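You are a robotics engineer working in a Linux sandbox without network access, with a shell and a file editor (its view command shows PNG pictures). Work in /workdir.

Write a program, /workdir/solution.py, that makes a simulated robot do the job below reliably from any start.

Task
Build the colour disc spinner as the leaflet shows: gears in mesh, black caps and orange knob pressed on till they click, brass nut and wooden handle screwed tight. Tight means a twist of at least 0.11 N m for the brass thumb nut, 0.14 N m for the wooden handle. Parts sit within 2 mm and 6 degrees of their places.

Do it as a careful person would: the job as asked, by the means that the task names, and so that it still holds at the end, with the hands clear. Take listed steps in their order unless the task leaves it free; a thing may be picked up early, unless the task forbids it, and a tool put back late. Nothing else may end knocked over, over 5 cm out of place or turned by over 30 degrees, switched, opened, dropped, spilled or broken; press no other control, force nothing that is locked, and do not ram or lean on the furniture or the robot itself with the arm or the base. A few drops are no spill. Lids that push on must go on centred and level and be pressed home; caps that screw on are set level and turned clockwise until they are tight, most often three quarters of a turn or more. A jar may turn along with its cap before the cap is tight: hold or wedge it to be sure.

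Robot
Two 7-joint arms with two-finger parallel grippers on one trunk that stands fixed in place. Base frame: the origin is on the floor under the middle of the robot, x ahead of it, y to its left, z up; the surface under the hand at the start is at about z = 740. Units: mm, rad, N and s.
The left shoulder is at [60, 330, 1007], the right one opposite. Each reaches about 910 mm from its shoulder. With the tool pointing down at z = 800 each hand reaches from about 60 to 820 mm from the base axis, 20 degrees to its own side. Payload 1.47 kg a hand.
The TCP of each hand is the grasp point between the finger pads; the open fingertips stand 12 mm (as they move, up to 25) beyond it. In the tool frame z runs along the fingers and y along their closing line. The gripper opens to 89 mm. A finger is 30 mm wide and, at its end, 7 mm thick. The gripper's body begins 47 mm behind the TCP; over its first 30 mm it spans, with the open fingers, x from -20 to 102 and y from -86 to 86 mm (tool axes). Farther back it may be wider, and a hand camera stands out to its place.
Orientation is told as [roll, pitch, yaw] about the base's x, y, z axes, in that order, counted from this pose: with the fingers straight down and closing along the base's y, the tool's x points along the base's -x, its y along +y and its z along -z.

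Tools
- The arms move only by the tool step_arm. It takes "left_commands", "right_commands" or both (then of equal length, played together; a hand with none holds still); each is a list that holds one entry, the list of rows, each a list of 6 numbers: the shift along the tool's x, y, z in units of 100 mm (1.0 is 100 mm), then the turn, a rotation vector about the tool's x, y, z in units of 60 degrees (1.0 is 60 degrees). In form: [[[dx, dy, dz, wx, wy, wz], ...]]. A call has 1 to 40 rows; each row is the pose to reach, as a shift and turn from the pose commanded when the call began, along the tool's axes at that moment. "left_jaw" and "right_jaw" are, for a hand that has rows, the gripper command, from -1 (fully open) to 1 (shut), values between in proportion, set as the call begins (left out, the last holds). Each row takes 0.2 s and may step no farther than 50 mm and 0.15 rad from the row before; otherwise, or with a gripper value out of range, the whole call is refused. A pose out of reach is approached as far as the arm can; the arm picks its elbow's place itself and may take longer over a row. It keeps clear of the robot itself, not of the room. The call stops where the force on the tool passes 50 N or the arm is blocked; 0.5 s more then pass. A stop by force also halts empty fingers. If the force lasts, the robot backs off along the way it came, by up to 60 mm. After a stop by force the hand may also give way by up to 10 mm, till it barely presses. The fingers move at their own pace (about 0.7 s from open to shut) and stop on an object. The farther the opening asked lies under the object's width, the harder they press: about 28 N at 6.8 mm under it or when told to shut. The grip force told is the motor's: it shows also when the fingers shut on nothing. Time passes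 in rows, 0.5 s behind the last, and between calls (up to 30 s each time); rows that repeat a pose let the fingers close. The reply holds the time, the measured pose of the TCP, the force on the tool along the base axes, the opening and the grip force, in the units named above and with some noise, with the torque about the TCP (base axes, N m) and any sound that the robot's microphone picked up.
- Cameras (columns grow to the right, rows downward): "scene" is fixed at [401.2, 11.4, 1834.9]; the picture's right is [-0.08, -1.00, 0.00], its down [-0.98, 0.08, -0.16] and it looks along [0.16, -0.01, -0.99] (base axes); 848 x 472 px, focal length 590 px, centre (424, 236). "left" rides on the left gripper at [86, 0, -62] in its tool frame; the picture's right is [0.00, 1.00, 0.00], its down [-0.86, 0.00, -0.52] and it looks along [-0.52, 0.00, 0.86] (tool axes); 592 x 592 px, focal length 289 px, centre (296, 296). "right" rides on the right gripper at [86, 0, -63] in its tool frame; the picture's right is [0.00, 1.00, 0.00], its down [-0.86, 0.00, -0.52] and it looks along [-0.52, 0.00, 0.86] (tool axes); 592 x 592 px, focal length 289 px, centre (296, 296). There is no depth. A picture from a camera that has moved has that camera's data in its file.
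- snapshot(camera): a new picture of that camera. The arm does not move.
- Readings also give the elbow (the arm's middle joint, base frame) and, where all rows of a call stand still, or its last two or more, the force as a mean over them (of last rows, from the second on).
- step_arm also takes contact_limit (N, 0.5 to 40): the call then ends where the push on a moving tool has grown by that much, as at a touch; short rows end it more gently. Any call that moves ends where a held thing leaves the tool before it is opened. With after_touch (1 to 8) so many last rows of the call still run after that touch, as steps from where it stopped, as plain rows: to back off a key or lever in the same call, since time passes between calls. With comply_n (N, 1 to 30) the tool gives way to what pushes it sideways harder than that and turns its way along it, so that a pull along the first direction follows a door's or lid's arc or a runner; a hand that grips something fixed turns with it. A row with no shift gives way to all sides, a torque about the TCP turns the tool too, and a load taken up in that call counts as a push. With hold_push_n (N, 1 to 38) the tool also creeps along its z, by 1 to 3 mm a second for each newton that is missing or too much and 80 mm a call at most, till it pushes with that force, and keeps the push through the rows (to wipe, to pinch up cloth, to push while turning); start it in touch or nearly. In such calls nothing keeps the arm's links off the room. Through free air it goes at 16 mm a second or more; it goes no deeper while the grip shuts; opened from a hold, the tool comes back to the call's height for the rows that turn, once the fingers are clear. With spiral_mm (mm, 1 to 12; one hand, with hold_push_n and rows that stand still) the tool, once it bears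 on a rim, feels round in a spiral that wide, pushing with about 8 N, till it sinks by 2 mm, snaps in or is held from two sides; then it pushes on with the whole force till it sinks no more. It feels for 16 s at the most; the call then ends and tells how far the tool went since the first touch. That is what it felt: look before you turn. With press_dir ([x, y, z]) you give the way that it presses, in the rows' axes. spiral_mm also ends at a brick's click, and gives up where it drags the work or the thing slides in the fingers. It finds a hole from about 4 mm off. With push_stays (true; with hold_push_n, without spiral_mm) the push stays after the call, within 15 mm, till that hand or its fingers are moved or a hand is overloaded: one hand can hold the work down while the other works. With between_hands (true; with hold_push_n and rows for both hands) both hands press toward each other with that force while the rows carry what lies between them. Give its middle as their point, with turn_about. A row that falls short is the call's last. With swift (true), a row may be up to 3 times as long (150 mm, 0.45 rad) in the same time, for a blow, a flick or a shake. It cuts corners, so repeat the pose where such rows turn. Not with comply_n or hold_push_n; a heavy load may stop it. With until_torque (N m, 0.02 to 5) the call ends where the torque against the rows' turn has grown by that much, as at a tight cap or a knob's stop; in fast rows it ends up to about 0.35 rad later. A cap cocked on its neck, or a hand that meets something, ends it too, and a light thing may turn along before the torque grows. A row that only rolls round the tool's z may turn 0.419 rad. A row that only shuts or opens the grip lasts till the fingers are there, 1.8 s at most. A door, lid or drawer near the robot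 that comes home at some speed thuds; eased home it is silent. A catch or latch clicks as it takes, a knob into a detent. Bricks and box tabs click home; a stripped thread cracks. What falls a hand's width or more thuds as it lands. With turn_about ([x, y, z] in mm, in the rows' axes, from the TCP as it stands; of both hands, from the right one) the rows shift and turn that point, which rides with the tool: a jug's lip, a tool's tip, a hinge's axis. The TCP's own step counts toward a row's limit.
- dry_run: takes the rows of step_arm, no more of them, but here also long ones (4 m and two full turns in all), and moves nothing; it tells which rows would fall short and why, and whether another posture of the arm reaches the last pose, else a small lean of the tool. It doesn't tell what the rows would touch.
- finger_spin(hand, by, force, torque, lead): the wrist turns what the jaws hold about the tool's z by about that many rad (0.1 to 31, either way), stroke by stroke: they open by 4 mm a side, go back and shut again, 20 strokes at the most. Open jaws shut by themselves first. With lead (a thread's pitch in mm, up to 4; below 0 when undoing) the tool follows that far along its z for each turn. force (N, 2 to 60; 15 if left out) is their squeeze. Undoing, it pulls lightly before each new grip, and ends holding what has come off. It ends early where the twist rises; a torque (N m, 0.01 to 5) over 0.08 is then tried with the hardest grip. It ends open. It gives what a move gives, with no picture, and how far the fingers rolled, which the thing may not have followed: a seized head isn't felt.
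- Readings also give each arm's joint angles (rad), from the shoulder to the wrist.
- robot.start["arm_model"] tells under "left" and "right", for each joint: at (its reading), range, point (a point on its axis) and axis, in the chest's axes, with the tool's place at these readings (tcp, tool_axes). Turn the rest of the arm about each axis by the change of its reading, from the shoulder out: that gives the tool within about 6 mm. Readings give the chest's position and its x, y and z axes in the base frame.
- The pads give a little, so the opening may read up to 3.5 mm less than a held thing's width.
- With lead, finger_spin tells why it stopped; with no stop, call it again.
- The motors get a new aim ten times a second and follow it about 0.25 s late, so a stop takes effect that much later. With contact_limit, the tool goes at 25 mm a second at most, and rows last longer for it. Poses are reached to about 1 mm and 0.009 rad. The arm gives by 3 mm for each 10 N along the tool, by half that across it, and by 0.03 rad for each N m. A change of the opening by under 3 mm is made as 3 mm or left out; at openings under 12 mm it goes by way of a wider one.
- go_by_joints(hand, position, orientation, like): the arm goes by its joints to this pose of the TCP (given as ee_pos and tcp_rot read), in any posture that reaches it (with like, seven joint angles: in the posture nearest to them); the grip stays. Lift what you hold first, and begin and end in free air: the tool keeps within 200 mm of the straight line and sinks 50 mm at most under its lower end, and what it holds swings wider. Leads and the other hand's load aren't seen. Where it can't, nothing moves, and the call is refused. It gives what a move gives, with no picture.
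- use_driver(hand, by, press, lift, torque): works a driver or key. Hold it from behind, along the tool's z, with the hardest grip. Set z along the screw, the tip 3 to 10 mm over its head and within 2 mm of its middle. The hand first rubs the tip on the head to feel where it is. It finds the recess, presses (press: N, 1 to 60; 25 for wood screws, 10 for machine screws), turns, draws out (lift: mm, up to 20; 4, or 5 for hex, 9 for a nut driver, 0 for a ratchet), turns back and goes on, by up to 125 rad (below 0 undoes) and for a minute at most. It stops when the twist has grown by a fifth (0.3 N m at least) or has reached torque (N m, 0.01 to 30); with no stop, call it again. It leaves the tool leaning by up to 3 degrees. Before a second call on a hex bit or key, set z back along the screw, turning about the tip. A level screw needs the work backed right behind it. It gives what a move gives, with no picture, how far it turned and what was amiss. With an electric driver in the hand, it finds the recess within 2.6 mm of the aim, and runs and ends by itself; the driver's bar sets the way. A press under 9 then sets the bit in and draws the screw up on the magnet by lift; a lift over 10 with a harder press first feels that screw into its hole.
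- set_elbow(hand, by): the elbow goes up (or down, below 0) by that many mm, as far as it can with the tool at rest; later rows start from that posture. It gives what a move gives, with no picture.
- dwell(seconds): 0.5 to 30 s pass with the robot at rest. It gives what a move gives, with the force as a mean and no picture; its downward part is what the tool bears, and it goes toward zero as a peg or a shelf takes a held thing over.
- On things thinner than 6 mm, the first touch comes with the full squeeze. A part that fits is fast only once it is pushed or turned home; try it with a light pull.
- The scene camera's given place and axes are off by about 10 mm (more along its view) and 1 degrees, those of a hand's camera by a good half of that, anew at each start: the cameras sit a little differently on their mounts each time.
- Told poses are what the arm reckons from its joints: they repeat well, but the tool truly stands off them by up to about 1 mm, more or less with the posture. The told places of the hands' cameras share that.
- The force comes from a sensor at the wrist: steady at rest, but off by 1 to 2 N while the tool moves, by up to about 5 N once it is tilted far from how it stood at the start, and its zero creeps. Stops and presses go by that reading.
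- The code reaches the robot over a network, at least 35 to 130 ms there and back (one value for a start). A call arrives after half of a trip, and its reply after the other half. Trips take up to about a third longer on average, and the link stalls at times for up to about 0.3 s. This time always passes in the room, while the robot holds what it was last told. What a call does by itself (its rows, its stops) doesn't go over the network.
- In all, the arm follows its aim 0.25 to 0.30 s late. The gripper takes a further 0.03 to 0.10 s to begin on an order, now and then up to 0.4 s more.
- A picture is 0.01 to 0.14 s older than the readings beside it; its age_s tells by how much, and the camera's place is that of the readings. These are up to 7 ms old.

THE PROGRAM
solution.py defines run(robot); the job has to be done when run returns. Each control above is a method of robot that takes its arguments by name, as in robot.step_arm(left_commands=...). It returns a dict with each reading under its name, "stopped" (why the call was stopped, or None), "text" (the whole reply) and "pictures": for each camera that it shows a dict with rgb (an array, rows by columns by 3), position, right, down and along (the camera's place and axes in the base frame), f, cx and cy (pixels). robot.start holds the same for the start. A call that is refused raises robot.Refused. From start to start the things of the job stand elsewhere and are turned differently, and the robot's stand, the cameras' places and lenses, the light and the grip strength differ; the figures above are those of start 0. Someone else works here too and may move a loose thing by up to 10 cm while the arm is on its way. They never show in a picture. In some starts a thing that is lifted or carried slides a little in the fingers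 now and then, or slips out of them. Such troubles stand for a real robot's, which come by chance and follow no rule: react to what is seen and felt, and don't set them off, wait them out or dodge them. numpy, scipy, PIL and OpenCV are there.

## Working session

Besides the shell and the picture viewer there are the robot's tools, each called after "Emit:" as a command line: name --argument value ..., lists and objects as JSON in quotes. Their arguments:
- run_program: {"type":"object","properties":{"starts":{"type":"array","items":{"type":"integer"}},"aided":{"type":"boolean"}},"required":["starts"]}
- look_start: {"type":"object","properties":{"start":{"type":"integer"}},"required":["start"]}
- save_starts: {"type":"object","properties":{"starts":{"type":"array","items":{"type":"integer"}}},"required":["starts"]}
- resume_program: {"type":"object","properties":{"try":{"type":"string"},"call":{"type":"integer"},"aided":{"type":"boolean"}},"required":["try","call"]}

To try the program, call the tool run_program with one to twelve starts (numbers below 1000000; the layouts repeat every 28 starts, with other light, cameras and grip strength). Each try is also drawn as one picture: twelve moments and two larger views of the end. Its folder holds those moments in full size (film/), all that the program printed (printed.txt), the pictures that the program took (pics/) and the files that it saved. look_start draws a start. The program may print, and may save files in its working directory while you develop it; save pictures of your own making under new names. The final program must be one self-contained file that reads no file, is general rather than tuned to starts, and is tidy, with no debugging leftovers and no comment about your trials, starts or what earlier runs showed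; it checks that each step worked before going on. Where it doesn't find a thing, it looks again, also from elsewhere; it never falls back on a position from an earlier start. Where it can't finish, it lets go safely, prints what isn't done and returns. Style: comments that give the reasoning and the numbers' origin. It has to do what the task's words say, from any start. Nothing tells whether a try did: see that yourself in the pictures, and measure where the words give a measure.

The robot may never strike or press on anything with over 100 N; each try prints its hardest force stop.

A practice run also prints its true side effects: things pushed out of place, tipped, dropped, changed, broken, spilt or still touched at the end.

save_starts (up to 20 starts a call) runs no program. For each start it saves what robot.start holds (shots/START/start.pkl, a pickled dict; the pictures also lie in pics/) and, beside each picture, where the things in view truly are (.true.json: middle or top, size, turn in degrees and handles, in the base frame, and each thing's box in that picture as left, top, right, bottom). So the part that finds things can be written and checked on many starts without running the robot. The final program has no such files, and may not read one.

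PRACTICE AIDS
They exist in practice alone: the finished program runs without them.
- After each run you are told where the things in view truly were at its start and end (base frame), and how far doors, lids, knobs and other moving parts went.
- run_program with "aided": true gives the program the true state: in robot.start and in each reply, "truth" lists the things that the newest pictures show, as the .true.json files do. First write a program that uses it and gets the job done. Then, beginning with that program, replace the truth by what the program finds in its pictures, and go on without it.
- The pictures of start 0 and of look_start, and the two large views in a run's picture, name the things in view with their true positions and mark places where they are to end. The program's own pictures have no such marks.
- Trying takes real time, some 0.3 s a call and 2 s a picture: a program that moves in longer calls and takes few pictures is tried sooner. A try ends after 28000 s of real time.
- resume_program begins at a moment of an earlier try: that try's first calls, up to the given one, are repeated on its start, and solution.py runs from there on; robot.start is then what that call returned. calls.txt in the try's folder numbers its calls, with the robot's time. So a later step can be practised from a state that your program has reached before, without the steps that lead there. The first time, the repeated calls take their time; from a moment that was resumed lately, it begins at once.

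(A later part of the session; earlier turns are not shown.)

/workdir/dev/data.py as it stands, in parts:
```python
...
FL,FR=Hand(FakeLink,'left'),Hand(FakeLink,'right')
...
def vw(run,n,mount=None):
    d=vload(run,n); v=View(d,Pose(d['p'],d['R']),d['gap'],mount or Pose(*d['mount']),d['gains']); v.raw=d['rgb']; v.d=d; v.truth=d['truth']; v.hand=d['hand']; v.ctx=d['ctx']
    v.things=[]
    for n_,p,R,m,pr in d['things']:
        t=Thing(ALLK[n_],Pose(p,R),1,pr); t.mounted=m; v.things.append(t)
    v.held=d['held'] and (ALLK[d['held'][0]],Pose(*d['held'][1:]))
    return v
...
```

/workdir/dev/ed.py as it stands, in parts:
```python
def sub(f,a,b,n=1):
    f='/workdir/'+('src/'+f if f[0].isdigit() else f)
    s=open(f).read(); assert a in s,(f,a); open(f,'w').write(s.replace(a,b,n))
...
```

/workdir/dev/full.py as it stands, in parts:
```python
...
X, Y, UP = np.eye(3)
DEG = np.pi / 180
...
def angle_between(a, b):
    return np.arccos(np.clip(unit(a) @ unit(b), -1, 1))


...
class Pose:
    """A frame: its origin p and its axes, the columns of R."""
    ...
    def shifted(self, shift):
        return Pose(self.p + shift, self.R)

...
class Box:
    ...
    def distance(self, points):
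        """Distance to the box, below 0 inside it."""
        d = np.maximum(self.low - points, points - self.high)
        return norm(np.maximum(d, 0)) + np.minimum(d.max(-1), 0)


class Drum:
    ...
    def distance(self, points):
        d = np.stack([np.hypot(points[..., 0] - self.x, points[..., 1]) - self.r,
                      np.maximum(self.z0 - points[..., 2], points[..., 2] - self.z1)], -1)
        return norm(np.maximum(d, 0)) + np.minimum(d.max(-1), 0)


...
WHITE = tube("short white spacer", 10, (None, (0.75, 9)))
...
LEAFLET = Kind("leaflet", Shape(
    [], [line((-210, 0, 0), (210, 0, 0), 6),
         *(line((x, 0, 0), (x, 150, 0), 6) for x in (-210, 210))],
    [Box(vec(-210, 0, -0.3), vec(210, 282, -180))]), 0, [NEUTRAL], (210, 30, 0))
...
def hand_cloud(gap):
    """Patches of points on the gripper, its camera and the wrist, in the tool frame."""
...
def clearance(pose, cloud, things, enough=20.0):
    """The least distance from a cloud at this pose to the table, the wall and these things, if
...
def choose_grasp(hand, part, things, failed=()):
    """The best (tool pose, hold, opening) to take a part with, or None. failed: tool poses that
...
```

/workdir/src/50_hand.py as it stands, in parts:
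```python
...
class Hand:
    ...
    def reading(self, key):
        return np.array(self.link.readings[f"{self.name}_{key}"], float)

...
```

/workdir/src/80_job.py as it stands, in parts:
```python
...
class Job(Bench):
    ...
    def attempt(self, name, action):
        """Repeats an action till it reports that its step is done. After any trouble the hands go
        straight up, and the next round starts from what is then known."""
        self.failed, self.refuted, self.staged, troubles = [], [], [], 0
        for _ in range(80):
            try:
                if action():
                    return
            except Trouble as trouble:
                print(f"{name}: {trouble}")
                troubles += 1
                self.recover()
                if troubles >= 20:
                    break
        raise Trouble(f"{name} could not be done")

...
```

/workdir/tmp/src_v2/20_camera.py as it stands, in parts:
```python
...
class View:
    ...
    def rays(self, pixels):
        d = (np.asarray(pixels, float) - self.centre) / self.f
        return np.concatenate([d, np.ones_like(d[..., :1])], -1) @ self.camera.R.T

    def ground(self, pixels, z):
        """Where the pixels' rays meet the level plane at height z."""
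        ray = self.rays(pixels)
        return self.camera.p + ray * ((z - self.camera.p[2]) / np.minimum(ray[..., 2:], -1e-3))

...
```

View /workdir/tmp/s.png

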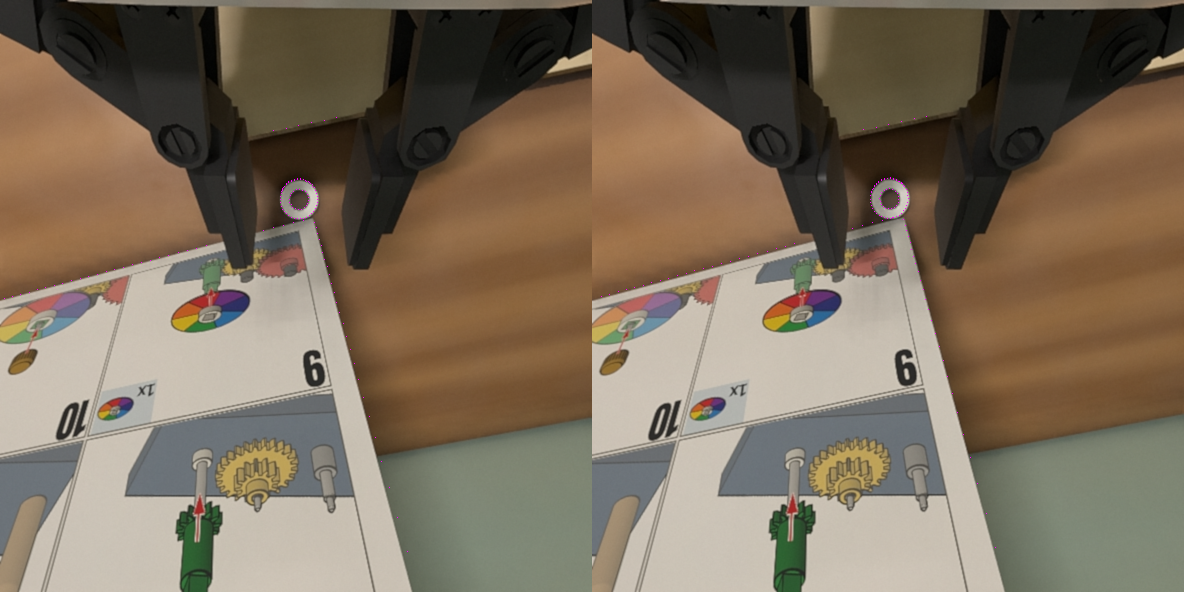

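```bash
cd /workdir; W=170 dev/lg 030_start147 | sed -n 72,78p | cut -c1-170; sed -n 1,200p src/50_hand.py | grep -n -A14 'def strain\|def reaches'; grep -n -A22 'def gripper_boxes' src/*.py | cut -c1-140; cat > tmp/w7.py <<'E'
from data import *
r='031_start175'
v=vw(r,39)
part=[t for t in v.things if t.kind is WHITE and not t.mounted][0]
L=[t for t in v.things if t.kind is LEAFLET][0]; P0=L.pose
for m in (0,3,5,7,9):
    L.pose=P0.shifted(P0.axis*m)
    failed=[]
    for i in range(3):
        g=choose_grasp(FL,part,v.things,failed)
        if not g: print(m,None); break
        print(m,g[0].p,round(angle_between(g[0].axis,-UP)/DEG),g[0].R[:,0],g[0].R[:,1],round(g[1].cost,1),g[2],round(clearance(g[0],hand_cloud(g[2]),[L],50),1), round(min(L.distance(g[0]@p).min() for p in hand_cloud(g[2]))+m,1)); failed+=[g[0]]*3
L.pose=P0
P=Pose([811.7,208.3,777.6],v.tool.R)
for p in hand_cloud(34):
    d=L.distance(P@p); print(round(d.min(),1),p[d.argmin()])
E
dev/py tmp/w7.py
```

```text
[ 656.8 #304] inspect short white spacer [820.94 205.57 747.81] tilt 6 az -20 yaw -0.4 s=0.63 propped
[ 671.4 #310]   -> inspect short white spacer [820.74 205.4  746.82] tilt 7 az -15 yaw -0.4 s=0.64 propped| true d=[-1.26 -0.6   1.82] tilt 180 yaw -129.0 foot 740.0 cpu 
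[ 671.4 #310] take left [811.48 204.59 770.73] off-vertical 53 grip [-17.83   0.    24.32] slant [ 0.87  0.   -0.5 ] lean -60 cost 16.8 gap 34
[ 683.1 #316] stage {}
[ 695.3 #320] inspect short white spacer [370.22 259.75 747.57] tilt 0 az -125 yaw 80.0 s=0.64 propped
[ 713.7 #327]   -> inspect short white spacer [369.75 259.54 745.46] tilt 0 az -106 yaw -0.0 s=0.66 cpu 1.6
[ 713.7 #327] take left [369.71 259.4  767.28] off-vertical 0 grip [ 0.    0.   26.82] slant [ 0.  0. -1.] lean None cost 3.5 gap 34
104:    def strain(self, pose):
105-        """How far the wrist is from the shoulder at this pose (the arm gives 649 mm), and how far
106-        the last joint is turned (it ends at 175 degrees, where the camera faces the shoulder).
107-        The wrist's middle lies 247 mm behind the TCP and 76 mm off the tool's axis."""
108-        x, y, z = (pose.p - self.shoulder) @ pose.R
109-        return np.hypot(z - 247, np.hypot(x, y) - 76), abs(np.arctan2(y, x))
110-
111:    def reaches(self, pose):
112-        """The elbow's place shifts the last joint by up to 20 degrees, less at a stretch. With the
113-        wrist nearer than 140 mm, the folded arm meets its own shoulder."""
114-        stretch, roll = self.strain(pose)
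115-        return 140 < stretch < 641 and roll < (165 if stretch > 600 else 155) * DEG
116-
117-    def path(self, start, goal, step=48.0, wrist=None):
118-        """Poses on the straight line. The last joint can't pass the yaw at which the camera faces
119-        the shoulder, so given that joint's angle at the start (wrist), the yaw goes the way round
120-        that stays within its range; otherwise it goes the shorter way."""
121-        (lean0, yaw0), (lean1, yaw1) = swing_and_yaw(start.R), swing_and_yaw(goal.R)
122-        if wrist is None:
123-            yaw1 = yaw0 + wrap(yaw1 - yaw0)
124-        else:
125-            first = self.azimuth(start.p) + np.pi + self.side * wrist
src/20_camera.py:55:def gripper_boxes(gap):
src/20_camera.py-56-    """The gripper in its own frame, as measured in the other hand's pictures. One stack of
src/20_camera.py-57-    boxes: the finger, the rib on its back, its joint and its links for each side, then the body."""
src/20_camera.py-58-    end, y = pad_end(gap) + 0.8, gap / 2
src/20_camera.py-59-    side = np.array([[(-16, y, end), (16, y + 7.5, end - 36)],
src/20_camera.py-60-                     [(-9, y + 7, end - 7), (9, y + 14, end - 36)],
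src/20_camera.py-61-                     [(-18, y, end - 36), (18, y + 26, end - 56)],
src/20_camera.py-62-                     [(-18, min(y, 10), end - 50), (18, min(y + 50, 86), -47)]])
src/20_camera.py-63-    corners = np.r_[side, side * (1, -1, 1), [[(-38, -50, -47), (38, 50, -160)]]]
src/20_camera.py-64-    return Box(corners[:, 0], corners[:, 1])
src/20_camera.py-65-
src/20_camera.py-66-
src/20_camera.py-67-class View:
src/20_camera.py-68-    """One picture of a hand's camera, with the tool's pose and opening when it was taken."""
src/20_camera.py-69-
src/20_camera.py-70-    def __init__(self, picture, tool, gap, mount, gains=1.0):
src/20_camera.py-71-        self.rgb = cv2.GaussianBlur(np.asarray(picture["rgb"], np.float32), (0, 0), 0.7)
src/20_camera.py-72-        burnt = np.clip((self.rgb.min(2, keepdims=True) - 225) / 25, 0, 1)  # white has no cast
src/20_camera.py-73-        self.rgb *= gains + (1 - gains) * burnt
src/20_camera.py-74-        self.f, self.centre = picture["f"], vec(picture["cx"], picture["cy"]) - 0.5
src/20_camera.py-75-        self.tool, self.gap, self.camera = tool, gap, tool @ mount
src/20_camera.py-76-        self.gripper, self.last_tint = gripper_boxes(gap), (None, None)
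src/20_camera.py-77-
0 [811.7  208.32 768.57] 55 [ 0.56 -0.15  0.82] [-0.26 -0.97  0.  ] 16.8 34 1.4 6.1
0 [811.7  208.32 768.57] 55 [ 0.56 -0.15  0.82] [-0.26 -0.97  0.  ] 16.8 34 1.4 6.1
0 [811.7  208.32 768.57] 55 [ 0.56 -0.15  0.82] [-0.26 -0.97  0.  ] 16.8 34 1.4 6.1
3 None
5 None
7 None
9 None
11.1 [16.   17.   24.52]
21.0 [ 9.   24.   17.52]
44.5 [ 18.    17.   -11.48]
56.0 [ 18.    10.   -25.48]
6.9 [ 16.   -17.    24.52]
18.2 [  9.   -24.    17.52]
38.8 [ 18.   -17.   -11.48]
52.1 [ 18.   -10.   -25.48]
67.4 [ 38.   -16.67 -47.  ]
49.2 [106. -25. -47.]
173.5 [  48.  -16. -160.]
```

```bash
cd /workdir; cat src/10_geometry.py src/20_camera.py
```

```text
"""Builds the colour disc spinner in the leaflet's order.

The hand cameras photograph the table, and the known shapes of the parts are fitted to the
pictures' edges and colours. The base is brought within easy reach. Each part is then looked at
closely, taken (and stood up on the table first if it lies), and aimed at its pin from a picture
that shows both. It is felt onto the pin, pressed till it clicks or screwed till the wrist feels
the twist, and checked before the next step begins. What has slipped or been moved is sought anew.
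"""

from contextlib import contextmanager, suppress
from functools import cache, cached_property, partial
from itertools import product

import cv2
import numpy as np
from scipy import ndimage
from scipy.spatial.transform import Rotation

# ---------------------------------------------------------------------------------------------
# Geometry. Lengths are in mm; angles are in rad unless a name or a comment says degrees.
# ---------------------------------------------------------------------------------------------

X, Y, UP = np.eye(3)
DEG = np.pi / 180
TABLE = 740.0


def vec(*numbers):
    return np.array(numbers, float)


def norm(v):
    return np.linalg.norm(v, axis=-1)


def unit(v):
    return v / np.maximum(norm(v), 1e-12)[..., None]


def flat(v):
    return v * vec(1, 1, 0)


def at_height(p, z):
    return vec(p[0], p[1], z)


def heading(angle):
    """The level unit vector(s) at this angle about the vertical."""
    return np.stack([np.cos(angle), np.sin(angle), np.zeros_like(angle)], -1)


def bearing(v):
    return np.arctan2(v[1], v[0])


def wrap(angle, period=2 * np.pi):
    return (angle + period / 2) % period - period / 2


def grid(spans, step):
    """All points of a grid that reaches spans = (x, y, z) to either side of zero."""
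    ticks = [np.arange(-round(s / step), round(s / step) + 1) * step for s in spans]
    return np.stack(np.meshgrid(*ticks), -1).reshape(-1, 3)


def sphere(count):
    """So many directions, spread evenly all round (a spiral of golden angles)."""
    z = np.linspace(-1, 1, count)[:, None]
    return heading(2.4 * np.arange(count)) * np.sqrt(1 - z * z) + z * UP


def turn(rotation_vector):
    return cv2.Rodrigues(np.asarray(rotation_vector, float))[0]


def turn_vector(R):
    return Rotation.from_matrix(R).as_rotvec()


def angle_between(a, b):
    return np.arccos(np.clip(unit(a) @ unit(b), -1, 1))


def swing(a, b):
    """The rotation vector of the shortest turn that takes direction a to direction b."""
    axis = np.cross(a, b)
    if norm(axis) < 1e-9:
        axis = np.cross(a, X if abs(a[0]) < 0.9 else Y)
    return unit(axis) * angle_between(a, b)


class Pose:
    """A frame: its origin p and its axes, the columns of R."""

    def __init__(self, p, R=np.eye(3)):
        self.p, self.R = np.array(p, float), np.array(R, float)

    def __matmul__(self, other):
        if isinstance(other, Pose):
            return Pose(self @ other.p, self.R @ other.R)
        return np.asarray(other, float) @ self.R.T + self.p

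    def inverse(self):
        return Pose(-self.p @ self.R, self.R.T)

    def local(self, points):
        return (points - self.p) @ self.R

    def shifted(self, shift):
        return Pose(self.p + shift, self.R)

    def turned(self, rotation_vector, about=None):
        Q, about = turn(rotation_vector), self.p if about is None else about
        return Pose(about + Q @ (self.p - about), Q @ self.R)

    @property
    def axis(self):
        return self.R[:, 2]

    @property
    def yaw(self):
        return bearing(self.R[:, 0])

    @property
    def tilt(self):
        return angle_between(self.axis, UP)


# ---------------------------------------------------------------------------------------------
# The gripper's shape and the hand cameras
# ---------------------------------------------------------------------------------------------

WIDE = 88.8                      # the full opening
DOWN = np.diag([-1.0, 1.0, -1.0])  # tool axes at roll = pitch = yaw = 0
LOOK = 31.05 * DEG               # the camera's line of sight leans this far toward the fingers
MOUNT = Pose([86, 0, -62.5], np.array([[0, -np.cos(LOOK), -np.sin(LOOK)], [1, 0, 0],
                                       [0, -np.sin(LOOK), np.cos(LOOK)]]))


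def pad_end(gap):
    """How far the pads reach beyond the TCP. Each finger swings on 55 mm links, which gives the
    stated 12 mm (open) to 25 mm (nearly shut); the metal stands 0.8 mm beyond the pad."""
    return -30.67 + np.sqrt(55 ** 2 - (gap / 2 - 8.8) ** 2)


class Box:
    def __init__(self, low, high):
        self.low, self.high = np.minimum(low, high), np.maximum(low, high)

    def hides(self, eye, points):
        ray = points - eye + 1e-9
        a, b = (self.low - eye) / ray, (self.high - eye) / ray
        return np.maximum(np.minimum(a, b).max(-1), 0) < np.minimum(np.maximum(a, b).min(-1), 1)

    def distance(self, points):
        """Distance to the box, below 0 inside it."""
        d = np.maximum(self.low - points, points - self.high)
        return norm(np.maximum(d, 0)) + np.minimum(d.max(-1), 0)


class Drum:
    """An upright cylinder of radius r from z0 to z1, with its axis at (x, 0)."""

    def __init__(self, r, z0, z1, x=0.0):
        self.r, self.z0, self.z1, self.x = r, z0, z1, x

    def hides(self, eye, points, skin=0.15):
        ray, e = points - eye + 1e-9, eye[:2] - (self.x, 0)
        a, b = (ray[:, :2] ** 2).sum(1), ray[:, :2] @ e
        root = np.sqrt(np.maximum(b * b - a * (e @ e - (self.r - skin) ** 2), 0))
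        s, t = (self.z0 + skin - eye[2]) / ray[:, 2], (self.z1 - skin - eye[2]) / ray[:, 2]
        enter = np.maximum(np.maximum((-b - root) / a, np.minimum(s, t)), 0)
        return enter < np.minimum(np.minimum((-b + root) / a, np.maximum(s, t)), 1)

    def distance(self, points):
        d = np.stack([np.hypot(points[..., 0] - self.x, points[..., 1]) - self.r,
                      np.maximum(self.z0 - points[..., 2], points[..., 2] - self.z1)], -1)
        return norm(np.maximum(d, 0)) + np.minimum(d.max(-1), 0)


def gripper_boxes(gap):
    """The gripper in its own frame, as measured in the other hand's pictures. One stack of
    boxes: the finger, the rib on its back, its joint and its links for each side, then the body."""
    end, y = pad_end(gap) + 0.8, gap / 2
    side = np.array([[(-16, y, end), (16, y + 7.5, end - 36)],
                     [(-9, y + 7, end - 7), (9, y + 14, end - 36)],
                     [(-18, y, end - 36), (18, y + 26, end - 56)],
                     [(-18, min(y, 10), end - 50), (18, min(y + 50, 86), -47)]])
    corners = np.r_[side, side * (1, -1, 1), [[(-38, -50, -47), (38, 50, -160)]]]
    return Box(corners[:, 0], corners[:, 1])


class View:
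    """One picture of a hand's camera, with the tool's pose and opening when it was taken."""

    def __init__(self, picture, tool, gap, mount, gains=1.0):
        self.rgb = cv2.GaussianBlur(np.asarray(picture["rgb"], np.float32), (0, 0), 0.7)
        burnt = np.clip((self.rgb.min(2, keepdims=True) - 225) / 25, 0, 1)  # white has no cast
        self.rgb *= gains + (1 - gains) * burnt
        self.f, self.centre = picture["f"], vec(picture["cx"], picture["cy"]) - 0.5
        self.tool, self.gap, self.camera = tool, gap, tool @ mount
        self.gripper, self.last_tint = gripper_boxes(gap), (None, None)

    def project(self, points):
        c = self.camera.local(points)
        return c[..., :2] / np.maximum(c[..., 2:], 1.0) * self.f + self.centre

    def rays(self, pixels):
        d = (np.asarray(pixels, float) - self.centre) / self.f
        return np.concatenate([d, np.ones_like(d[..., :1])], -1) @ self.camera.R.T

    def ground(self, pixels, z):
        """Where the pixels' rays meet the level plane at height z."""
        ray = self.rays(pixels)
        return self.camera.p + ray * ((z - self.camera.p[2]) / np.minimum(ray[..., 2:], -1e-3))

    def sample(self, pixels, image=None):
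        image = self.rgb if image is None else image
        spots = np.asarray(pixels, np.float32).reshape(-1, 2)
        count = len(spots)
        spots = np.resize(spots, (count // 512 + 1, 512, 2))    # remap wants them as a picture
        out = cv2.remap(image, spots, None, cv2.INTER_LINEAR, borderMode=cv2.BORDER_REPLICATE)
        return out.reshape((-1,) + image.shape[2:])[:count].reshape(pixels.shape[:-1]
                                                                    + image.shape[2:])

    def sees(self, points, margin=0.8):
        """Which points are in the picture and not behind the gripper."""
        ok = (np.abs(self.project(points) - self.centre) < self.centre - 4).all(-1)
        eye, local = self.tool.local(self.camera.p), self.tool.local(points)
        boxes = Box(self.gripper.low - margin, self.gripper.high + margin)
        return ok & ~boxes.hides(eye, local[:, None]).any(1)

    def across(self, points, tangents):
        """The pixels of edge points, the edges' normals in the picture, and how many pixels the
        points go along these normals per mm of shift in the room."""
        pixels = self.project(points)
        along = self.project(points + 0.01 * tangents) - pixels
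        normals = unit(along[:, ::-1] * (1, -1))
        c = self.camera.local(points)
        slope = np.c_[normals, -(normals * c[:, :2]).sum(1) / c[:, 2]] * self.f / c[:, 2:]
        return pixels, normals, slope @ self.camera.R.T

    def find_edges(self, pixels, normals, reach, brighter=False):
        """Looks along the normals for the colour step nearest to each pixel, up to reach pixels
        off. Gives its offset and its steepness (grey levels a pixel; 0 where there is none).
        With brighter, only steps from dark to bright count."""
        s = np.arange(-np.ceil(reach) - 1.5, np.ceil(reach) + 1.6, 0.5)
        line = self.sample(pixels[:, None] + normals[:, None] * s[:, None])
        step, s = line[:, 2:] - line[:, :-2], s[1:-1]
        slope = np.maximum(step.mean(-1), 0) if brighter else norm(step) / np.sqrt(3)
        middle = slope[:, 2:-2]
        peak = (middle >= slope[:, 1:-3]) & (middle >= slope[:, 3:-1])
        worth = peak * np.sqrt(middle) * np.exp(-0.5 * (s[2:-2] / reach) ** 2)
        rows, k = np.arange(len(pixels)), worth.argmax(1) + 2
        top = slope[rows, k]
        around = np.maximum(slope[rows[:, None], k[:, None] + np.arange(-2, 3)]
                            - 0.6 * top[:, None], 1e-6)
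        offset = s[k] + around @ np.arange(-1, 1.1, 0.5) / around.sum(1)
        return offset, top * (worth.max(1) > 0)

    @cached_property
    def open_pixels(self):
        """1 for the pixels that show the room, 0 for those that show the gripper."""
        size = len(self.rgb)
        pixels = np.stack(np.meshgrid(*[np.arange(1.5, size, 4)] * 2), -1).reshape(-1, 2)
        seen = self.sees(self.camera.p + 300 * self.rays(pixels), 1.5).reshape(size // 4, -1)
        return cv2.resize(seen.astype(np.float32), (size, size))

    @cached_property
    def edge_maps(self):
        return np.int8(np.rint(100 * edge_maps(self.rgb)))          # in per cent, to save memory

    def indices(self, points, shifts):
        """The numbers of the pixels that show these points, one row for each shift of them."""
        c, s = np.float32(self.camera.local(points)).T, np.float32(shifts @ self.camera.R).T
        scale, size = np.float32(self.f) / np.maximum(c[2] + s[2, :, None], 1), len(self.rgb)
        u, v = (np.clip((c[i] + s[i, :, None]) * scale + np.float32(self.centre[i] + 0.5),
                        0, size - 1).astype(np.int32) for i in (0, 1))
        return v * size + u

    def edge_support(self, points, tangents, shifts):
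        """For each shift of these edge points, the sum of the edge maps under them."""
        normals = self.across(points, tangents)[1]
        channel = np.rint(np.arctan2(normals[:, 1], normals[:, 0]) * 8 / np.pi).astype(int) % 8
        return self.edge_maps.take(self.indices(points, shifts) * 8 + channel).sum(1) / 100

    def tint(self, colours):
        if self.last_tint[0] is not colours:
            self.last_tint = colours, likeness(self.rgb, colours)
        return self.last_tint[1]


def clearness(slope):
    """0 for the steepness of a picture's grain (under 1.5 grey levels a pixel), 1 for an edge."""
    return np.clip((slope - 1.5) / 5, 0, 1)


def edge_maps(image):
    """For each pixel and each of 8 directions: whether an edge with that normal runs within
    about 1.5 pixels. Clutter, which has edges of all directions, counts for little."""
    gx, gy = (cv2.Sobel(image, cv2.CV_32F, *d, scale=1 / 8).reshape(*image.shape[:2], -1)
              for d in ((1, 0), (0, 1)))
    a, b = (gx * gx - gy * gy).mean(2), 2 * (gx * gy).mean(2)
    power, square = np.hypot(a, b) + 1e-6, np.ones((3, 3), np.uint8)
    ridge = clearness(np.sqrt(power)) * (power > 0.6 * cv2.dilate(power, square))
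    maps = np.empty((*ridge.shape, 8), np.float32)
    for k, (cos, sin, _) in enumerate(np.float32(heading(np.arange(8) * np.pi / 4))):
        aligned = ridge * np.maximum((a * cos + b * sin) / power, 0) ** 2
        maps[..., k] = cv2.GaussianBlur(cv2.dilate(aligned, square), (0, 0), 0.8)
    maps -= 0.7 * maps.mean(-1, keepdims=True)
    return maps


def likeness(rgb, colours):
    """1 for pixels within one of these colour ranges, falling to 0 beyond them. A range is one of
    hue (degrees) and saturation or, with None for the hue, one of greys, by their brightness
    relative to the picture's median."""
    hue, saturation, value = cv2.split(cv2.cvtColor(np.float32(rgb), cv2.COLOR_RGB2HSV))

    def within(x, bounds, fade):
        return np.clip(1 - np.maximum(bounds[0] - x, x - bounds[1]) / fade, 0, 1)

    def match(hues, span):
        if hues is None:
            return within(saturation, (0, 0.1), 0.35) * within(value / np.median(value), span, 0.3)
        middle = sum(hues) / 2
        return within(wrap(hue - middle, 360) + middle, hues, 6) * within(saturation, span, 0.2)

    return np.float32(np.max([match(*colour) for colour in colours], 0))


def white_balance(pictures):
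    """Gains that undo a camera's colour cast: they give the table top, which fills most of these
    pictures, the ratio of red, green and blue that it has on average over many cameras."""
    rgb = np.float32(np.vstack([p["rgb"][::4, ::4] for p in pictures]))
    wood = rgb[(likeness(rgb, [((20, 32), (0.35, 0.55))]) > 0.5) & (rgb.max(2) < 250)]
    return np.float32(vec(1.35, 1, 0.72) / np.median(wood / wood[:, 1:2], 0))


def finger_edges(gap):
    """Straight edges of the dark fingers that stand against the room in the hand's own picture,
    in the tool frame: points, tangents and the directions away from the finger."""
    end, y = pad_end(gap), gap / 2
    lines = [((-14.92, y, end - 30), (-14.92, y, end - 7), (-1, -1, 0), 24),    # pad, far side
             ((-8, y, end - 0.05), (8, y, end - 0.05), (0, -1, 1), 16),         # pad, end
             ((14, y + 3, end + 0.51), (14, y + 5.3, end + 0.51), (1, 0, 1), 6),   # metal, end
             ((16, y + 6.61, end - 13), (16, y + 6.61, end - 6), (1, 1, 0), 10)]   # metal, outside
    if gap < 50:                 # the camera then looks at the finger's outer face instead
        lines.pop()
    rows = [np.r_[np.add(a, np.subtract(b, a) * t), unit(np.subtract(b, a)), out]
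            for a, b, out, count in lines for t in np.linspace(0, 1, count)]
    both = np.r_[rows, rows * np.tile([1, -1, 1], 3)]
    return both[:, :3], both[:, 3:6], both[:, 6:]


def calibrate(series):
    """Finds where a hand's camera really sits from its pictures of its own fingers. The told
    mount can be off by over 10 mm. Errors that remain vanish at the fingertips, where it counts.
    series: lists of (picture, tool, opening), each of one opening; its pictures are averaged to
    even out the room."""
    views = []
    for shots in series:
        pictures, _, gaps = zip(*shots)
        picture = dict(pictures[0], rgb=np.mean([p["rgb"] for p in pictures], 0))
        views.append(View(picture, Pose([0, 0, 0]), np.mean(gaps), MOUNT))

    def outward(view):
        points, tangents, out = finger_edges(view.gap)
        pixels, normals, slope = view.across(points, tangents)
        sign = np.sign((slope * out).sum(1))[:, None]
        return points, pixels, normals * sign, slope * sign

    best = np.zeros(3)
    for span, step in ((24, 1.5), (1.5, 0.5)):        # coarse to fine over the camera's place
        shifts = best + grid([span] * 3, step)
        score = np.zeros(len(shifts))
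        for view in views:
            points, _, normals, _ = outward(view)
            grey = cv2.GaussianBlur(np.log(view.rgb.mean(2) + 20), (0, 0), step)
            for point, normal in zip(points[::3], normals[::3] * step * 1.3):
                pixels = view.project(point - shifts)
                rise = view.sample(pixels + normal, grey) - view.sample(pixels - normal, grey)
                score += np.minimum(rise, 0.5)
        best = shifts[np.argmax(score)]
    # Unknowns: shift, turn, and how far blur makes the bright side creep over an edge (pixels).
    mount, x = MOUNT.shifted(best), np.zeros(7)
    stiffness = np.diag(1 / vec(10, 10, 10, 0.006, 0.006, 0.006, 0.2) ** 2)
    for reach in (3, 2, 2, 1.5, 1.5):
        H, g = stiffness.copy(), -stiffness @ x
        for view in views:
            view.camera = mount
            points, pixels, normals, slope = outward(view)
            offset, strength = view.find_edges(pixels, normals, reach, brighter=True)
            offset -= x[6]
            J = np.c_[-slope, -np.cross(points - mount.p, slope), np.ones(len(points))]
            w = (strength > 3) / (0.4 ** 2 + (offset / reach * 1.5) ** 2)
            H, g = H + J.T @ (J * w[:, None]), g + J.T @ (w * offset)
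        d = np.linalg.solve(H, g)
        mount, x = mount.shifted(d[:3]).turned(d[3:6]), x + d
    return mount
```

```bash
cd /workdir; cat src/30_shapes.py src/50_hand.py
```

```text
# ---------------------------------------------------------------------------------------------
# The kit's shapes, and fitting their edges to pictures
# ---------------------------------------------------------------------------------------------

def circle(r, z, x=0.0, spacing=1.6):
    """Points and tangents (rows of 6) along a level circle."""
    a = np.linspace(0, 2 * np.pi, int(np.clip(2 * np.pi * r / spacing, 20, 120)), endpoint=False)
    return np.c_[r * heading(a) + vec(x, 0, z), heading(a + np.pi / 2)]


def line(a, b, spacing=1.6):
    """Points and tangents along a straight edge, short of its corners."""
    a, b = np.array(a, float), np.array(b, float)
    count = max(1, int(norm(b - a) / spacing))
    t = (np.arange(count)[:, None] + 1) / (count + 1)
    return np.c_[a + (b - a) * t, np.tile(unit(b - a), (count, 1))]


def rectangle(x, y, z, spacing=1.6):
    corners = [(x, y, z), (-x, y, z), (-x, -y, z), (x, -y, z)]
    return np.vstack([line(corners[i - 1], corners[i], spacing) for i in range(4)])


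def teeth(count, z, flank, phase=0.0):
    """The outline of a gear's face. flank: (radius, half width) from a tooth's root to its tip;
    one tooth points along x (plus phase)."""
    root, half = flank[0]
    one = [line((r0, s * w0, z), (r1, s * w1, z), 1.3)
           for (r0, w0), (r1, w1) in zip(flank, flank[1:]) for s in (1, -1)]
    a = np.pi / count
    one.append(np.r_[np.hypot(root, half) * heading(a) + z * UP, heading(a + np.pi / 2)][None])
    one = np.vstack(one).reshape(-1, 2, 3)
    return np.vstack([(one @ turn(UP * (phase + 2 * a * k)).T).reshape(-1, 6)
                      for k in range(count)])


class Shape:
    """A rigid part in its own frame: z up as it sits in the spinner, the origin in the middle of
    its underside. drums give outlines that depend on the line of sight; blocks only hide; a
    rounded rim shows only where it is the outline, on the side away from the eye; the underside's
    edges show only from below; keyed edges are those that go round when a wheel turns."""

    def __init__(self, drums, creases, blocks=(), rim=np.zeros((0, 6)), underside=(), keyed=()):
        self.drums, self.creases, self.solids = drums, np.vstack(creases), [*drums, *blocks]
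        self.rim, self.underside, self.keyed = rim, underside, keyed
        ends = [circle(d.r, z, d.x) for d in self.solids if isinstance(d, Drum)
                for z in (d.z0, d.z1)]
        self.hull = np.vstack([self.creases, *keyed, *ends])[:, :3]

    def edges(self, pose, view, others=(), keyed=True):
        """The edge points and tangents, in the room, that this view shows. others: (shape, pose)
        of things that may stand in front."""
        eye = pose.local(view.camera.p)
        far_side = (self.rim[:, :2] * (eye[:2] - self.rim[:, :2])).sum(1) < 0
        rows = [self.creases, self.rim[far_side], *(self.keyed if keyed else ()),
                *(self.underside if eye[2] < 0 else ())]
        for d in self.drums:
            away = np.hypot(eye[0] - d.x, eye[1])
            if away > d.r:
                for s in (1, -1):
                    a = np.arctan2(eye[1], eye[0] - d.x) + s * np.arccos(d.r / away)
                    foot = d.r * heading(a) + vec(d.x, 0, 0)
                    rows.append(line(foot + d.z0 * UP, foot + d.z1 * UP,
                                     1.6 * norm(eye) / max(away, 0.2 * norm(eye))))
        rows = np.vstack(rows)
        rows = rows[~self.hides(eye, rows[:, :3])]
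        points, tangents = pose @ rows[:, :3], rows[:, 3:] @ pose.R.T
        ok = view.sees(points)
        for shape, place in others:
            ok &= ~shape.hides(place.local(view.camera.p), place.local(points))
        return points[ok], tangents[ok]

    def hides(self, eye, points):
        return np.any([solid.hides(eye, points) for solid in self.solids], 0)

    def distance(self, points):
        return np.min([solid.distance(points) for solid in self.solids], 0)


class Group:
    """Several shapes that are fitted as one. members: (shape, pose within the group). Wheels turn
    a little whenever one of them is touched, so their keyed edges are left out."""

    def __init__(self, members):
        self.members = members

    def edges(self, pose, view, others=()):
        placed = [(shape, pose @ place) for shape, place in self.members]
        edges = [shape.edges(place, view, [*placed[:i], *placed[i + 1:], *others], keyed=False)
                 for i, (shape, place) in enumerate(placed)]
        return tuple(np.vstack(rows) for rows in zip(*edges))


class Fit:
    """A fitted pose. score is the share of the shape's edges that the pictures bear out, weakest
    that share on its worst side: the corner of a board can pass for half of a part, no more."""

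    def __init__(self, pose, spokes=np.zeros((0, 3)), quality=np.zeros(0)):
        self.pose, self.score = pose, quality.sum() / (len(quality) + 10)
        sides = unit(flat(spokes)) @ heading(np.arange(8) * np.pi / 4).T > 0.6
        self.weakest = ((quality @ sides + 5 * self.score) / (sides.sum(0) + 5)).min()


def fit(shape, pose, views, spread, reaches=(3, 2, 1.5, 1), others=(), frame=np.eye(3),
        pivot=vec(0, 0, 0)):
    """Moves a shape till its edges lie on those in the pictures (robust Gauss-Newton).
    spread: how far the pose may be off, as 3 shifts and 3 turns about the shape's point pivot,
    along the axes of frame."""
    slack = 0.5 if len(views) > 1 else 0.1            # pixels by which a whole picture may be off
    stiffness = 1 / np.r_[spread, np.full(2 * len(views), slack)] ** 2
    x = np.zeros(len(stiffness))
    for reach in (*reaches, None):
        rows, offsets, strengths, spokes = [], [], [], []
        for i, view in enumerate(views):
            points, tangents = shape.edges(pose, view, others)
            if len(points) < 5:
                continue
            pixels, normals, slope = view.across(points, tangents)
            own = slice(6 + 2 * i, 8 + 2 * i)
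            offset, strength = view.find_edges(pixels + x[own], normals, reach or 1.5)
            J = np.zeros((len(points), len(x)))
            J[:, :6] = np.c_[slope @ frame, np.cross(points - pose @ pivot, slope) @ frame]
            J[:, own] = normals
            rows.append(J)
            offsets.append(offset)
            strengths.append(strength)
            spokes.append(points - pose @ pivot)
        if not rows:
            return Fit(pose)
        J, offset = np.vstack(rows), np.concatenate(offsets)
        clear = clearness(np.concatenate(strengths))
        if reach is None:
            return Fit(pose, np.vstack(spokes), clear * np.exp(-(offset / 0.9) ** 2))
        d = np.zeros(len(x))
        for scale in (reach, reach / 2, reach / 3):
            # Neighbouring points err alike, so each counts as if it were good to a pixel only.
            w = clear / (1 + ((offset - J @ d) / scale) ** 2) ** 2
            d = np.linalg.solve(J.T @ (J * w[:, None]) + np.diag(stiffness),
                                J.T @ (w * offset) - stiffness * x)
        x += d
        pose = pose.turned(frame @ d[3:6], pose @ pivot).shifted(frame @ d[:3])


CELLS = grid((11, 11, 0), 1)[:, :2]


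def paint(shape, pose, shifts, views, colours, others=()):
    """For each shift of a shape: how well these colours fill its outline, and end there."""
    low, high = shape.hull.min(0), shape.hull.max(0)
    middle, cell = pose @ ((low + high) / 2), (high - low).max() / 15
    total, count = np.zeros(len(shifts)), 0.1
    for view in views:
        eye = view.camera.p
        points = middle + cell * CELLS @ np.linalg.svd([middle - eye])[2][1:]
        inside = shape.hides(pose.local(eye), pose.local(2 * points - eye))
        close = cv2.dilate(np.uint8(inside).reshape(23, 23), np.ones((5, 5), np.uint8)).ravel() > 0
        points, inside = points[close], inside[close]
        seen = view.sample(view.project(points), view.open_pixels) > 0.5
        ahead = points + unit(eye - points) * 6 * cell    # things beside the part don't hide it
        for other, place in others:
            seen &= ~other.hides(place.local(eye), place.local(ahead))
        if (seen & inside).any() and (seen & ~inside).any():
            points, inside, weight = points[seen], inside[seen], seen.mean()
            shares = np.where(inside, 1 / inside.sum(), -1 / (~inside).sum())
            total += weight * (view.tint(colours).take(view.indices(points, shifts)) @ shares)
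            count += weight
    return total / count


def search(shape, starts, shifts, views, keep=3, others=(), colours=None):
    """Tries each start pose at each shift against the pictures' edge maps and, if given, the
    colours. Gives the keep best poses (one for each start at most), for fit to go on from."""
    found = []
    for pose in starts:
        score, count = np.zeros(len(shifts)), 10
        for view in views:
            points, tangents = shape.edges(pose, view, others)
            stride = len(points) // 90 + 1
            if len(points) >= 5:
                score += view.edge_support(points[::stride], tangents[::stride], shifts)
                count += len(points[::stride])
        score /= count
        if colours:
            score += paint(shape, pose, shifts, views, colours, others)
        found.append((score.max(), pose.shifted(shifts[score.argmax()])))
    return [pose for _, pose in sorted(found, key=lambda f: -f[0])[:keep]]


# ---------------------------------------------------------------------------------------------
# Moving a hand
# ---------------------------------------------------------------------------------------------

class Trouble(Exception):
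    """A step did not work out; the message says what was seen or felt."""


class NoWay(Trouble):
    """The hand can't get to a pose; it has not moved toward it."""


def attitude(yaw, lean=0.0):
    """Tool axes with the fingers down. At yaw 0 the camera is on the robot's side of the hand;
    lean swings the fingers toward the heading yaw, which lowers the camera (below 0: raises it)."""
    return turn(UP * yaw) @ turn(-Y * lean) @ DOWN


def swing_and_yaw(R):
    """Splits tool axes into a yaw and, after it, the shortest swing away from straight down."""
    lean = swing(-UP, R[:, 2])
    return lean, bearing((turn(-lean) @ R @ DOWN)[:, 0])


class Link:
    """The robot, and its newest readings."""

    def __init__(self, robot):
        self.robot, self.readings, self.clicks = robot, robot.start, 0

    def call(self, name, **arguments):
        try:
            reply = getattr(self.robot, name)(**arguments)
        except self.robot.Refused as refusal:
            raise Trouble(f"{name} was refused: {refusal}") from refusal
        if "left_ee_pos" in reply:
            self.readings = reply
        self.clicks += sum("snap" in line or "click" in line
                          for line in reply["text"].splitlines() if line.startswith("heard"))
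        return reply


class Hand:
    def __init__(self, link, name):
        self.link, self.name, self.side = link, name, 1 if name == "left" else -1
        self.shoulder = vec(60, 330 * self.side, 1007)
        self.mount, self.gains = MOUNT, 1.0
        self.part, self.hold = None, None             # what it carries, and how
        # Rows count from the commanded pose, and the arm settles some 0.3 mm off that, anew at
        # each move. So the commanded pose is tracked (aim), and readings only nudge it.
        self.aim, self.doubt = self.pose, 1.0

    def reading(self, key):
        return np.array(self.link.readings[f"{self.name}_{key}"], float)

    @property
    def pose(self):
        return Pose(self.reading("ee_pos"),
                    Rotation.from_euler("xyz", self.reading("tcp_rot")).as_matrix() @ DOWN)

    @property
    def gap(self):
        return float(self.reading("finger_gap"))

    @property
    def force(self):
        return self.reading("contact_force")

    @property
    def lost_it(self):
        """The pads give by up to 3.5 mm; fingers that have shut farther are empty."""
        return self.gap < self.hold.width - 5

    def rows(self, poses):
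        R = self.aim.R
        return {f"{self.name}_commands": [[
            np.r_[self.aim.local(q.p) / 100, turn_vector(R.T @ q.R) / (60 * DEG)].tolist()
            for q in poses]]}

    def play(self, poses, gap=None, **options):
        """One step_arm call through these poses. Gives why it was stopped, or None."""
        if gap is not None:
            options[f"{self.name}_jaw"] = float(np.clip(1 - 2 * gap / WIDE, -1, 1))
        stopped = self.link.call("step_arm", **self.rows(poses), **options)["stopped"]
        goal, reached = poses[-1], self.pose
        off, askew = reached.p - goal.p, turn_vector(reached.R @ goal.R.T)
        if stopped or "hold_push_n" in options:
            self.aim, self.doubt = reached, 1.0
        elif "out of reach" in self.link.readings["text"] and (norm(off) > 2 or norm(askew) > DEG):
            self.aim, self.doubt, stopped = reached, 1.0, "out of reach"
        elif norm(goal.p - self.aim.p) > 1:
            self.doubt += (norm(goal.p - self.aim.p) / 150) ** 2 + 0.02
            gain = self.doubt / (self.doubt + 1)
            self.aim, self.doubt = goal.shifted(gain * off).turned(gain * askew), gain
        else:
            self.aim = goal
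        return stopped

    def azimuth(self, p):
        return bearing(p - self.shoulder)

    def strain(self, pose):
        """How far the wrist is from the shoulder at this pose (the arm gives 649 mm), and how far
        the last joint is turned (it ends at 175 degrees, where the camera faces the shoulder).
        The wrist's middle lies 247 mm behind the TCP and 76 mm off the tool's axis."""
        x, y, z = (pose.p - self.shoulder) @ pose.R
        return np.hypot(z - 247, np.hypot(x, y) - 76), abs(np.arctan2(y, x))

    def reaches(self, pose):
        """The elbow's place shifts the last joint by up to 20 degrees, less at a stretch. With the
        wrist nearer than 140 mm, the folded arm meets its own shoulder."""
        stretch, roll = self.strain(pose)
        return 140 < stretch < 641 and roll < (165 if stretch > 600 else 155) * DEG

    def path(self, start, goal, step=48.0, wrist=None):
        """Poses on the straight line. The last joint can't pass the yaw at which the camera faces
        the shoulder, so given that joint's angle at the start (wrist), the yaw goes the way round
        that stays within its range; otherwise it goes the shorter way."""
        (lean0, yaw0), (lean1, yaw1) = swing_and_yaw(start.R), swing_and_yaw(goal.R)
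        if wrist is None:
            yaw1 = yaw0 + wrap(yaw1 - yaw0)
        else:
            first = self.azimuth(start.p) + np.pi + self.side * wrist
            middle = self.azimuth(goal.p) + np.pi
            yaw0, yaw1 = first + wrap(yaw0 - first), middle + wrap(yaw1 - middle)
        count = int(np.ceil(max(norm(goal.p - start.p) / step, 1,
                                np.hypot(yaw1 - yaw0, norm(lean1 - lean0)) / 0.1)))
        return [Pose(start.p + (goal.p - start.p) * t,
                     turn(lean0 + (lean1 - lean0) * t) @ attitude(yaw0 + (yaw1 - yaw0) * t))
                for t in np.arange(1, count + 1) / count]

    def follow(self, poses, gap=None, **options):
        """Plays a path of any length, in calls that each turn by less than half a turn."""
        while poses:
            count = 1
            while (count < min(len(poses), 40)
                   and norm(turn_vector(self.aim.R.T @ poses[count].R)) < 2.6):
                count += 1
            stopped = self.play(poses[:count], gap, **options)
            if stopped:
                return stopped
            poses = poses[count:]
        return None

    def move(self, goal, gap=None, step=48.0, **options):
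        return self.follow(self.path(self.aim, goal, step), gap, **options)

    def shift(self, by, gap=None, step=48.0, **options):
        return self.move(self.aim.shifted(by), gap, step, **options)

    def set_gap(self, gap):
        self.play([self.aim], gap)

    def shoot(self):
        picture = self.link.call("snapshot", camera=self.name)["pictures"][self.name]
        return picture, self.pose, self.gap

    def look(self):
        return View(*self.shoot(), self.mount, self.gains)

    def use(self, control, **arguments):
        """A control that moves the arm by itself. Gives why it stopped."""
        stopped = self.link.call(control, hand=self.name, **arguments)["stopped"]
        self.aim, self.doubt = self.pose, 1.0
        return stopped or ""

    @property
    def twist(self):
        """The upper arm's turn: 0 when the elbow is straight over the line from the shoulder to
        the wrist. It creeps from move to move, till the elbow would hang out toward the wall."""
        return abs(self.reading("joint angles")[2])

    def untwist(self):
        """Puts the elbow back up, with the fingers down and in free air."""
        q, azimuth = self.reading("joint angles"), self.azimuth(self.pose.p)
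        roll = wrap(swing_and_yaw(self.pose.R)[1] - azimuth - np.pi)
        like = [-self.side * azimuth, 1.9 - q[3], 0, q[3], 0, np.pi - 1.9, self.side * roll]
        with suppress(Trouble):                       # if it is refused, nothing has moved
            self.use("go_by_joints", position=self.pose.p.tolist(), like=np.float64(like).tolist(),
                     orientation=self.reading("tcp_rot").tolist())
```

```bash
cd /workdir; cat > tmp/unused.py <<'E'
import ast,re,glob
s=''.join(open(f).read() for f in sorted(glob.glob('src/*.py')))
t=ast.parse(s); names=set()
for n in ast.walk(t):
    if isinstance(n,(ast.FunctionDef,ast.ClassDef)): names.add(n.name)
    if isinstance(n,ast.Name) and isinstance(n.ctx,ast.Store): names.add(n.id)
    if isinstance(n,ast.Attribute) and isinstance(n.ctx,ast.Store): names.add(n.attr)
    if isinstance(n,ast.arg): names.add(n.arg)
    if isinstance(n,ast.alias): names.add(n.asname or n.name)
used={n.id for n in ast.walk(t) if isinstance(n,ast.Name) and isinstance(n.ctx,ast.Load)}|{n.attr for n in ast.walk(t) if isinstance(n,ast.Attribute) and isinstance(n.ctx,ast.Load)}
print(sorted(names-used))
E
python3 tmp/unused.py; grep -n '\.force\b' src/*.py dev/debug.py | cut -c1-150; grep -n -i 'start\b\|run \|trial\|tried\|debug' src/*.py | grep '#\|"""' | cut -c1-150
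```

```text
['_', '__matmul__', 'ground', 'run']
src/30_shapes.py:173:    """Tries each start pose at each shift against the pictures' edge maps and, if given, the
src/30_shapes.py:174:    colours. Gives the keep best poses (one for each start at most), for fit to go on from."""
src/40_find.py:45:        there, and edges run along the footprint's rim."""
src/40_find.py:196:    axes all round, one is within 11 degrees of its own; around the best, finer ones are tried."""
src/40_find.py:254:    """The best finds of so many parts of a kind at these (spot, yaw), which are tried in turn till
src/80_job.py:33:        self.staged = []         # where it set parts down; after three times, others are tried
```

```bash
cd /workdir; cat > tmp/e13.py <<'E'
from ed import *
sub('20_camera.py','''    def ground(self, pixels, z):
        """Where the pixels' rays meet the level plane at height z."""
        ray = self.rays(pixels)
        return self.camera.p + ray * ((z - self.camera.p[2]) / np.minimum(ray[..., 2:], -1e-3))

''','')
sub('50_hand.py','''    @property
    def force(self):
        return self.reading("contact_force")

''','')
sub('80_job.py','''        """Repeats an action till it reports that its step is done. After any trouble the hands go
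        straight up, and the next round starts from what is then known."""''','''        """Repeats an action till it reports that its step is done. After any trouble, which
        includes a fit that breaks down on too little data (ValueError), the hands go straight up,
        and the next round starts from what is then known."""''')
sub('80_job.py','''            except Trouble as trouble:
                print(f"{name}: {trouble}")''','''            except (Trouble, ValueError) as trouble:
                print(f"{name}: {trouble}")''')
E
dev/py tmp/e13.py; grep -n '\.ground\|\.force\b' src/*.py dev/debug.py; awk 'length>100' src/*.py; dev/mk.sh; rm -rf tmp/src_v3; cp -r src tmp/src_v3; cat src/*.py > solution.py; python3 -c "import ast;ast.parse(open('solution.py').read())"; grep -c 'DEV ONLY\|truth\|open(' solution.py; wc solution.py; md5sum solution.py
```

```text
0
  2279  15144 114166 solution.py
b0efb36b98106c833334724af1a72a8f  solution.py
```

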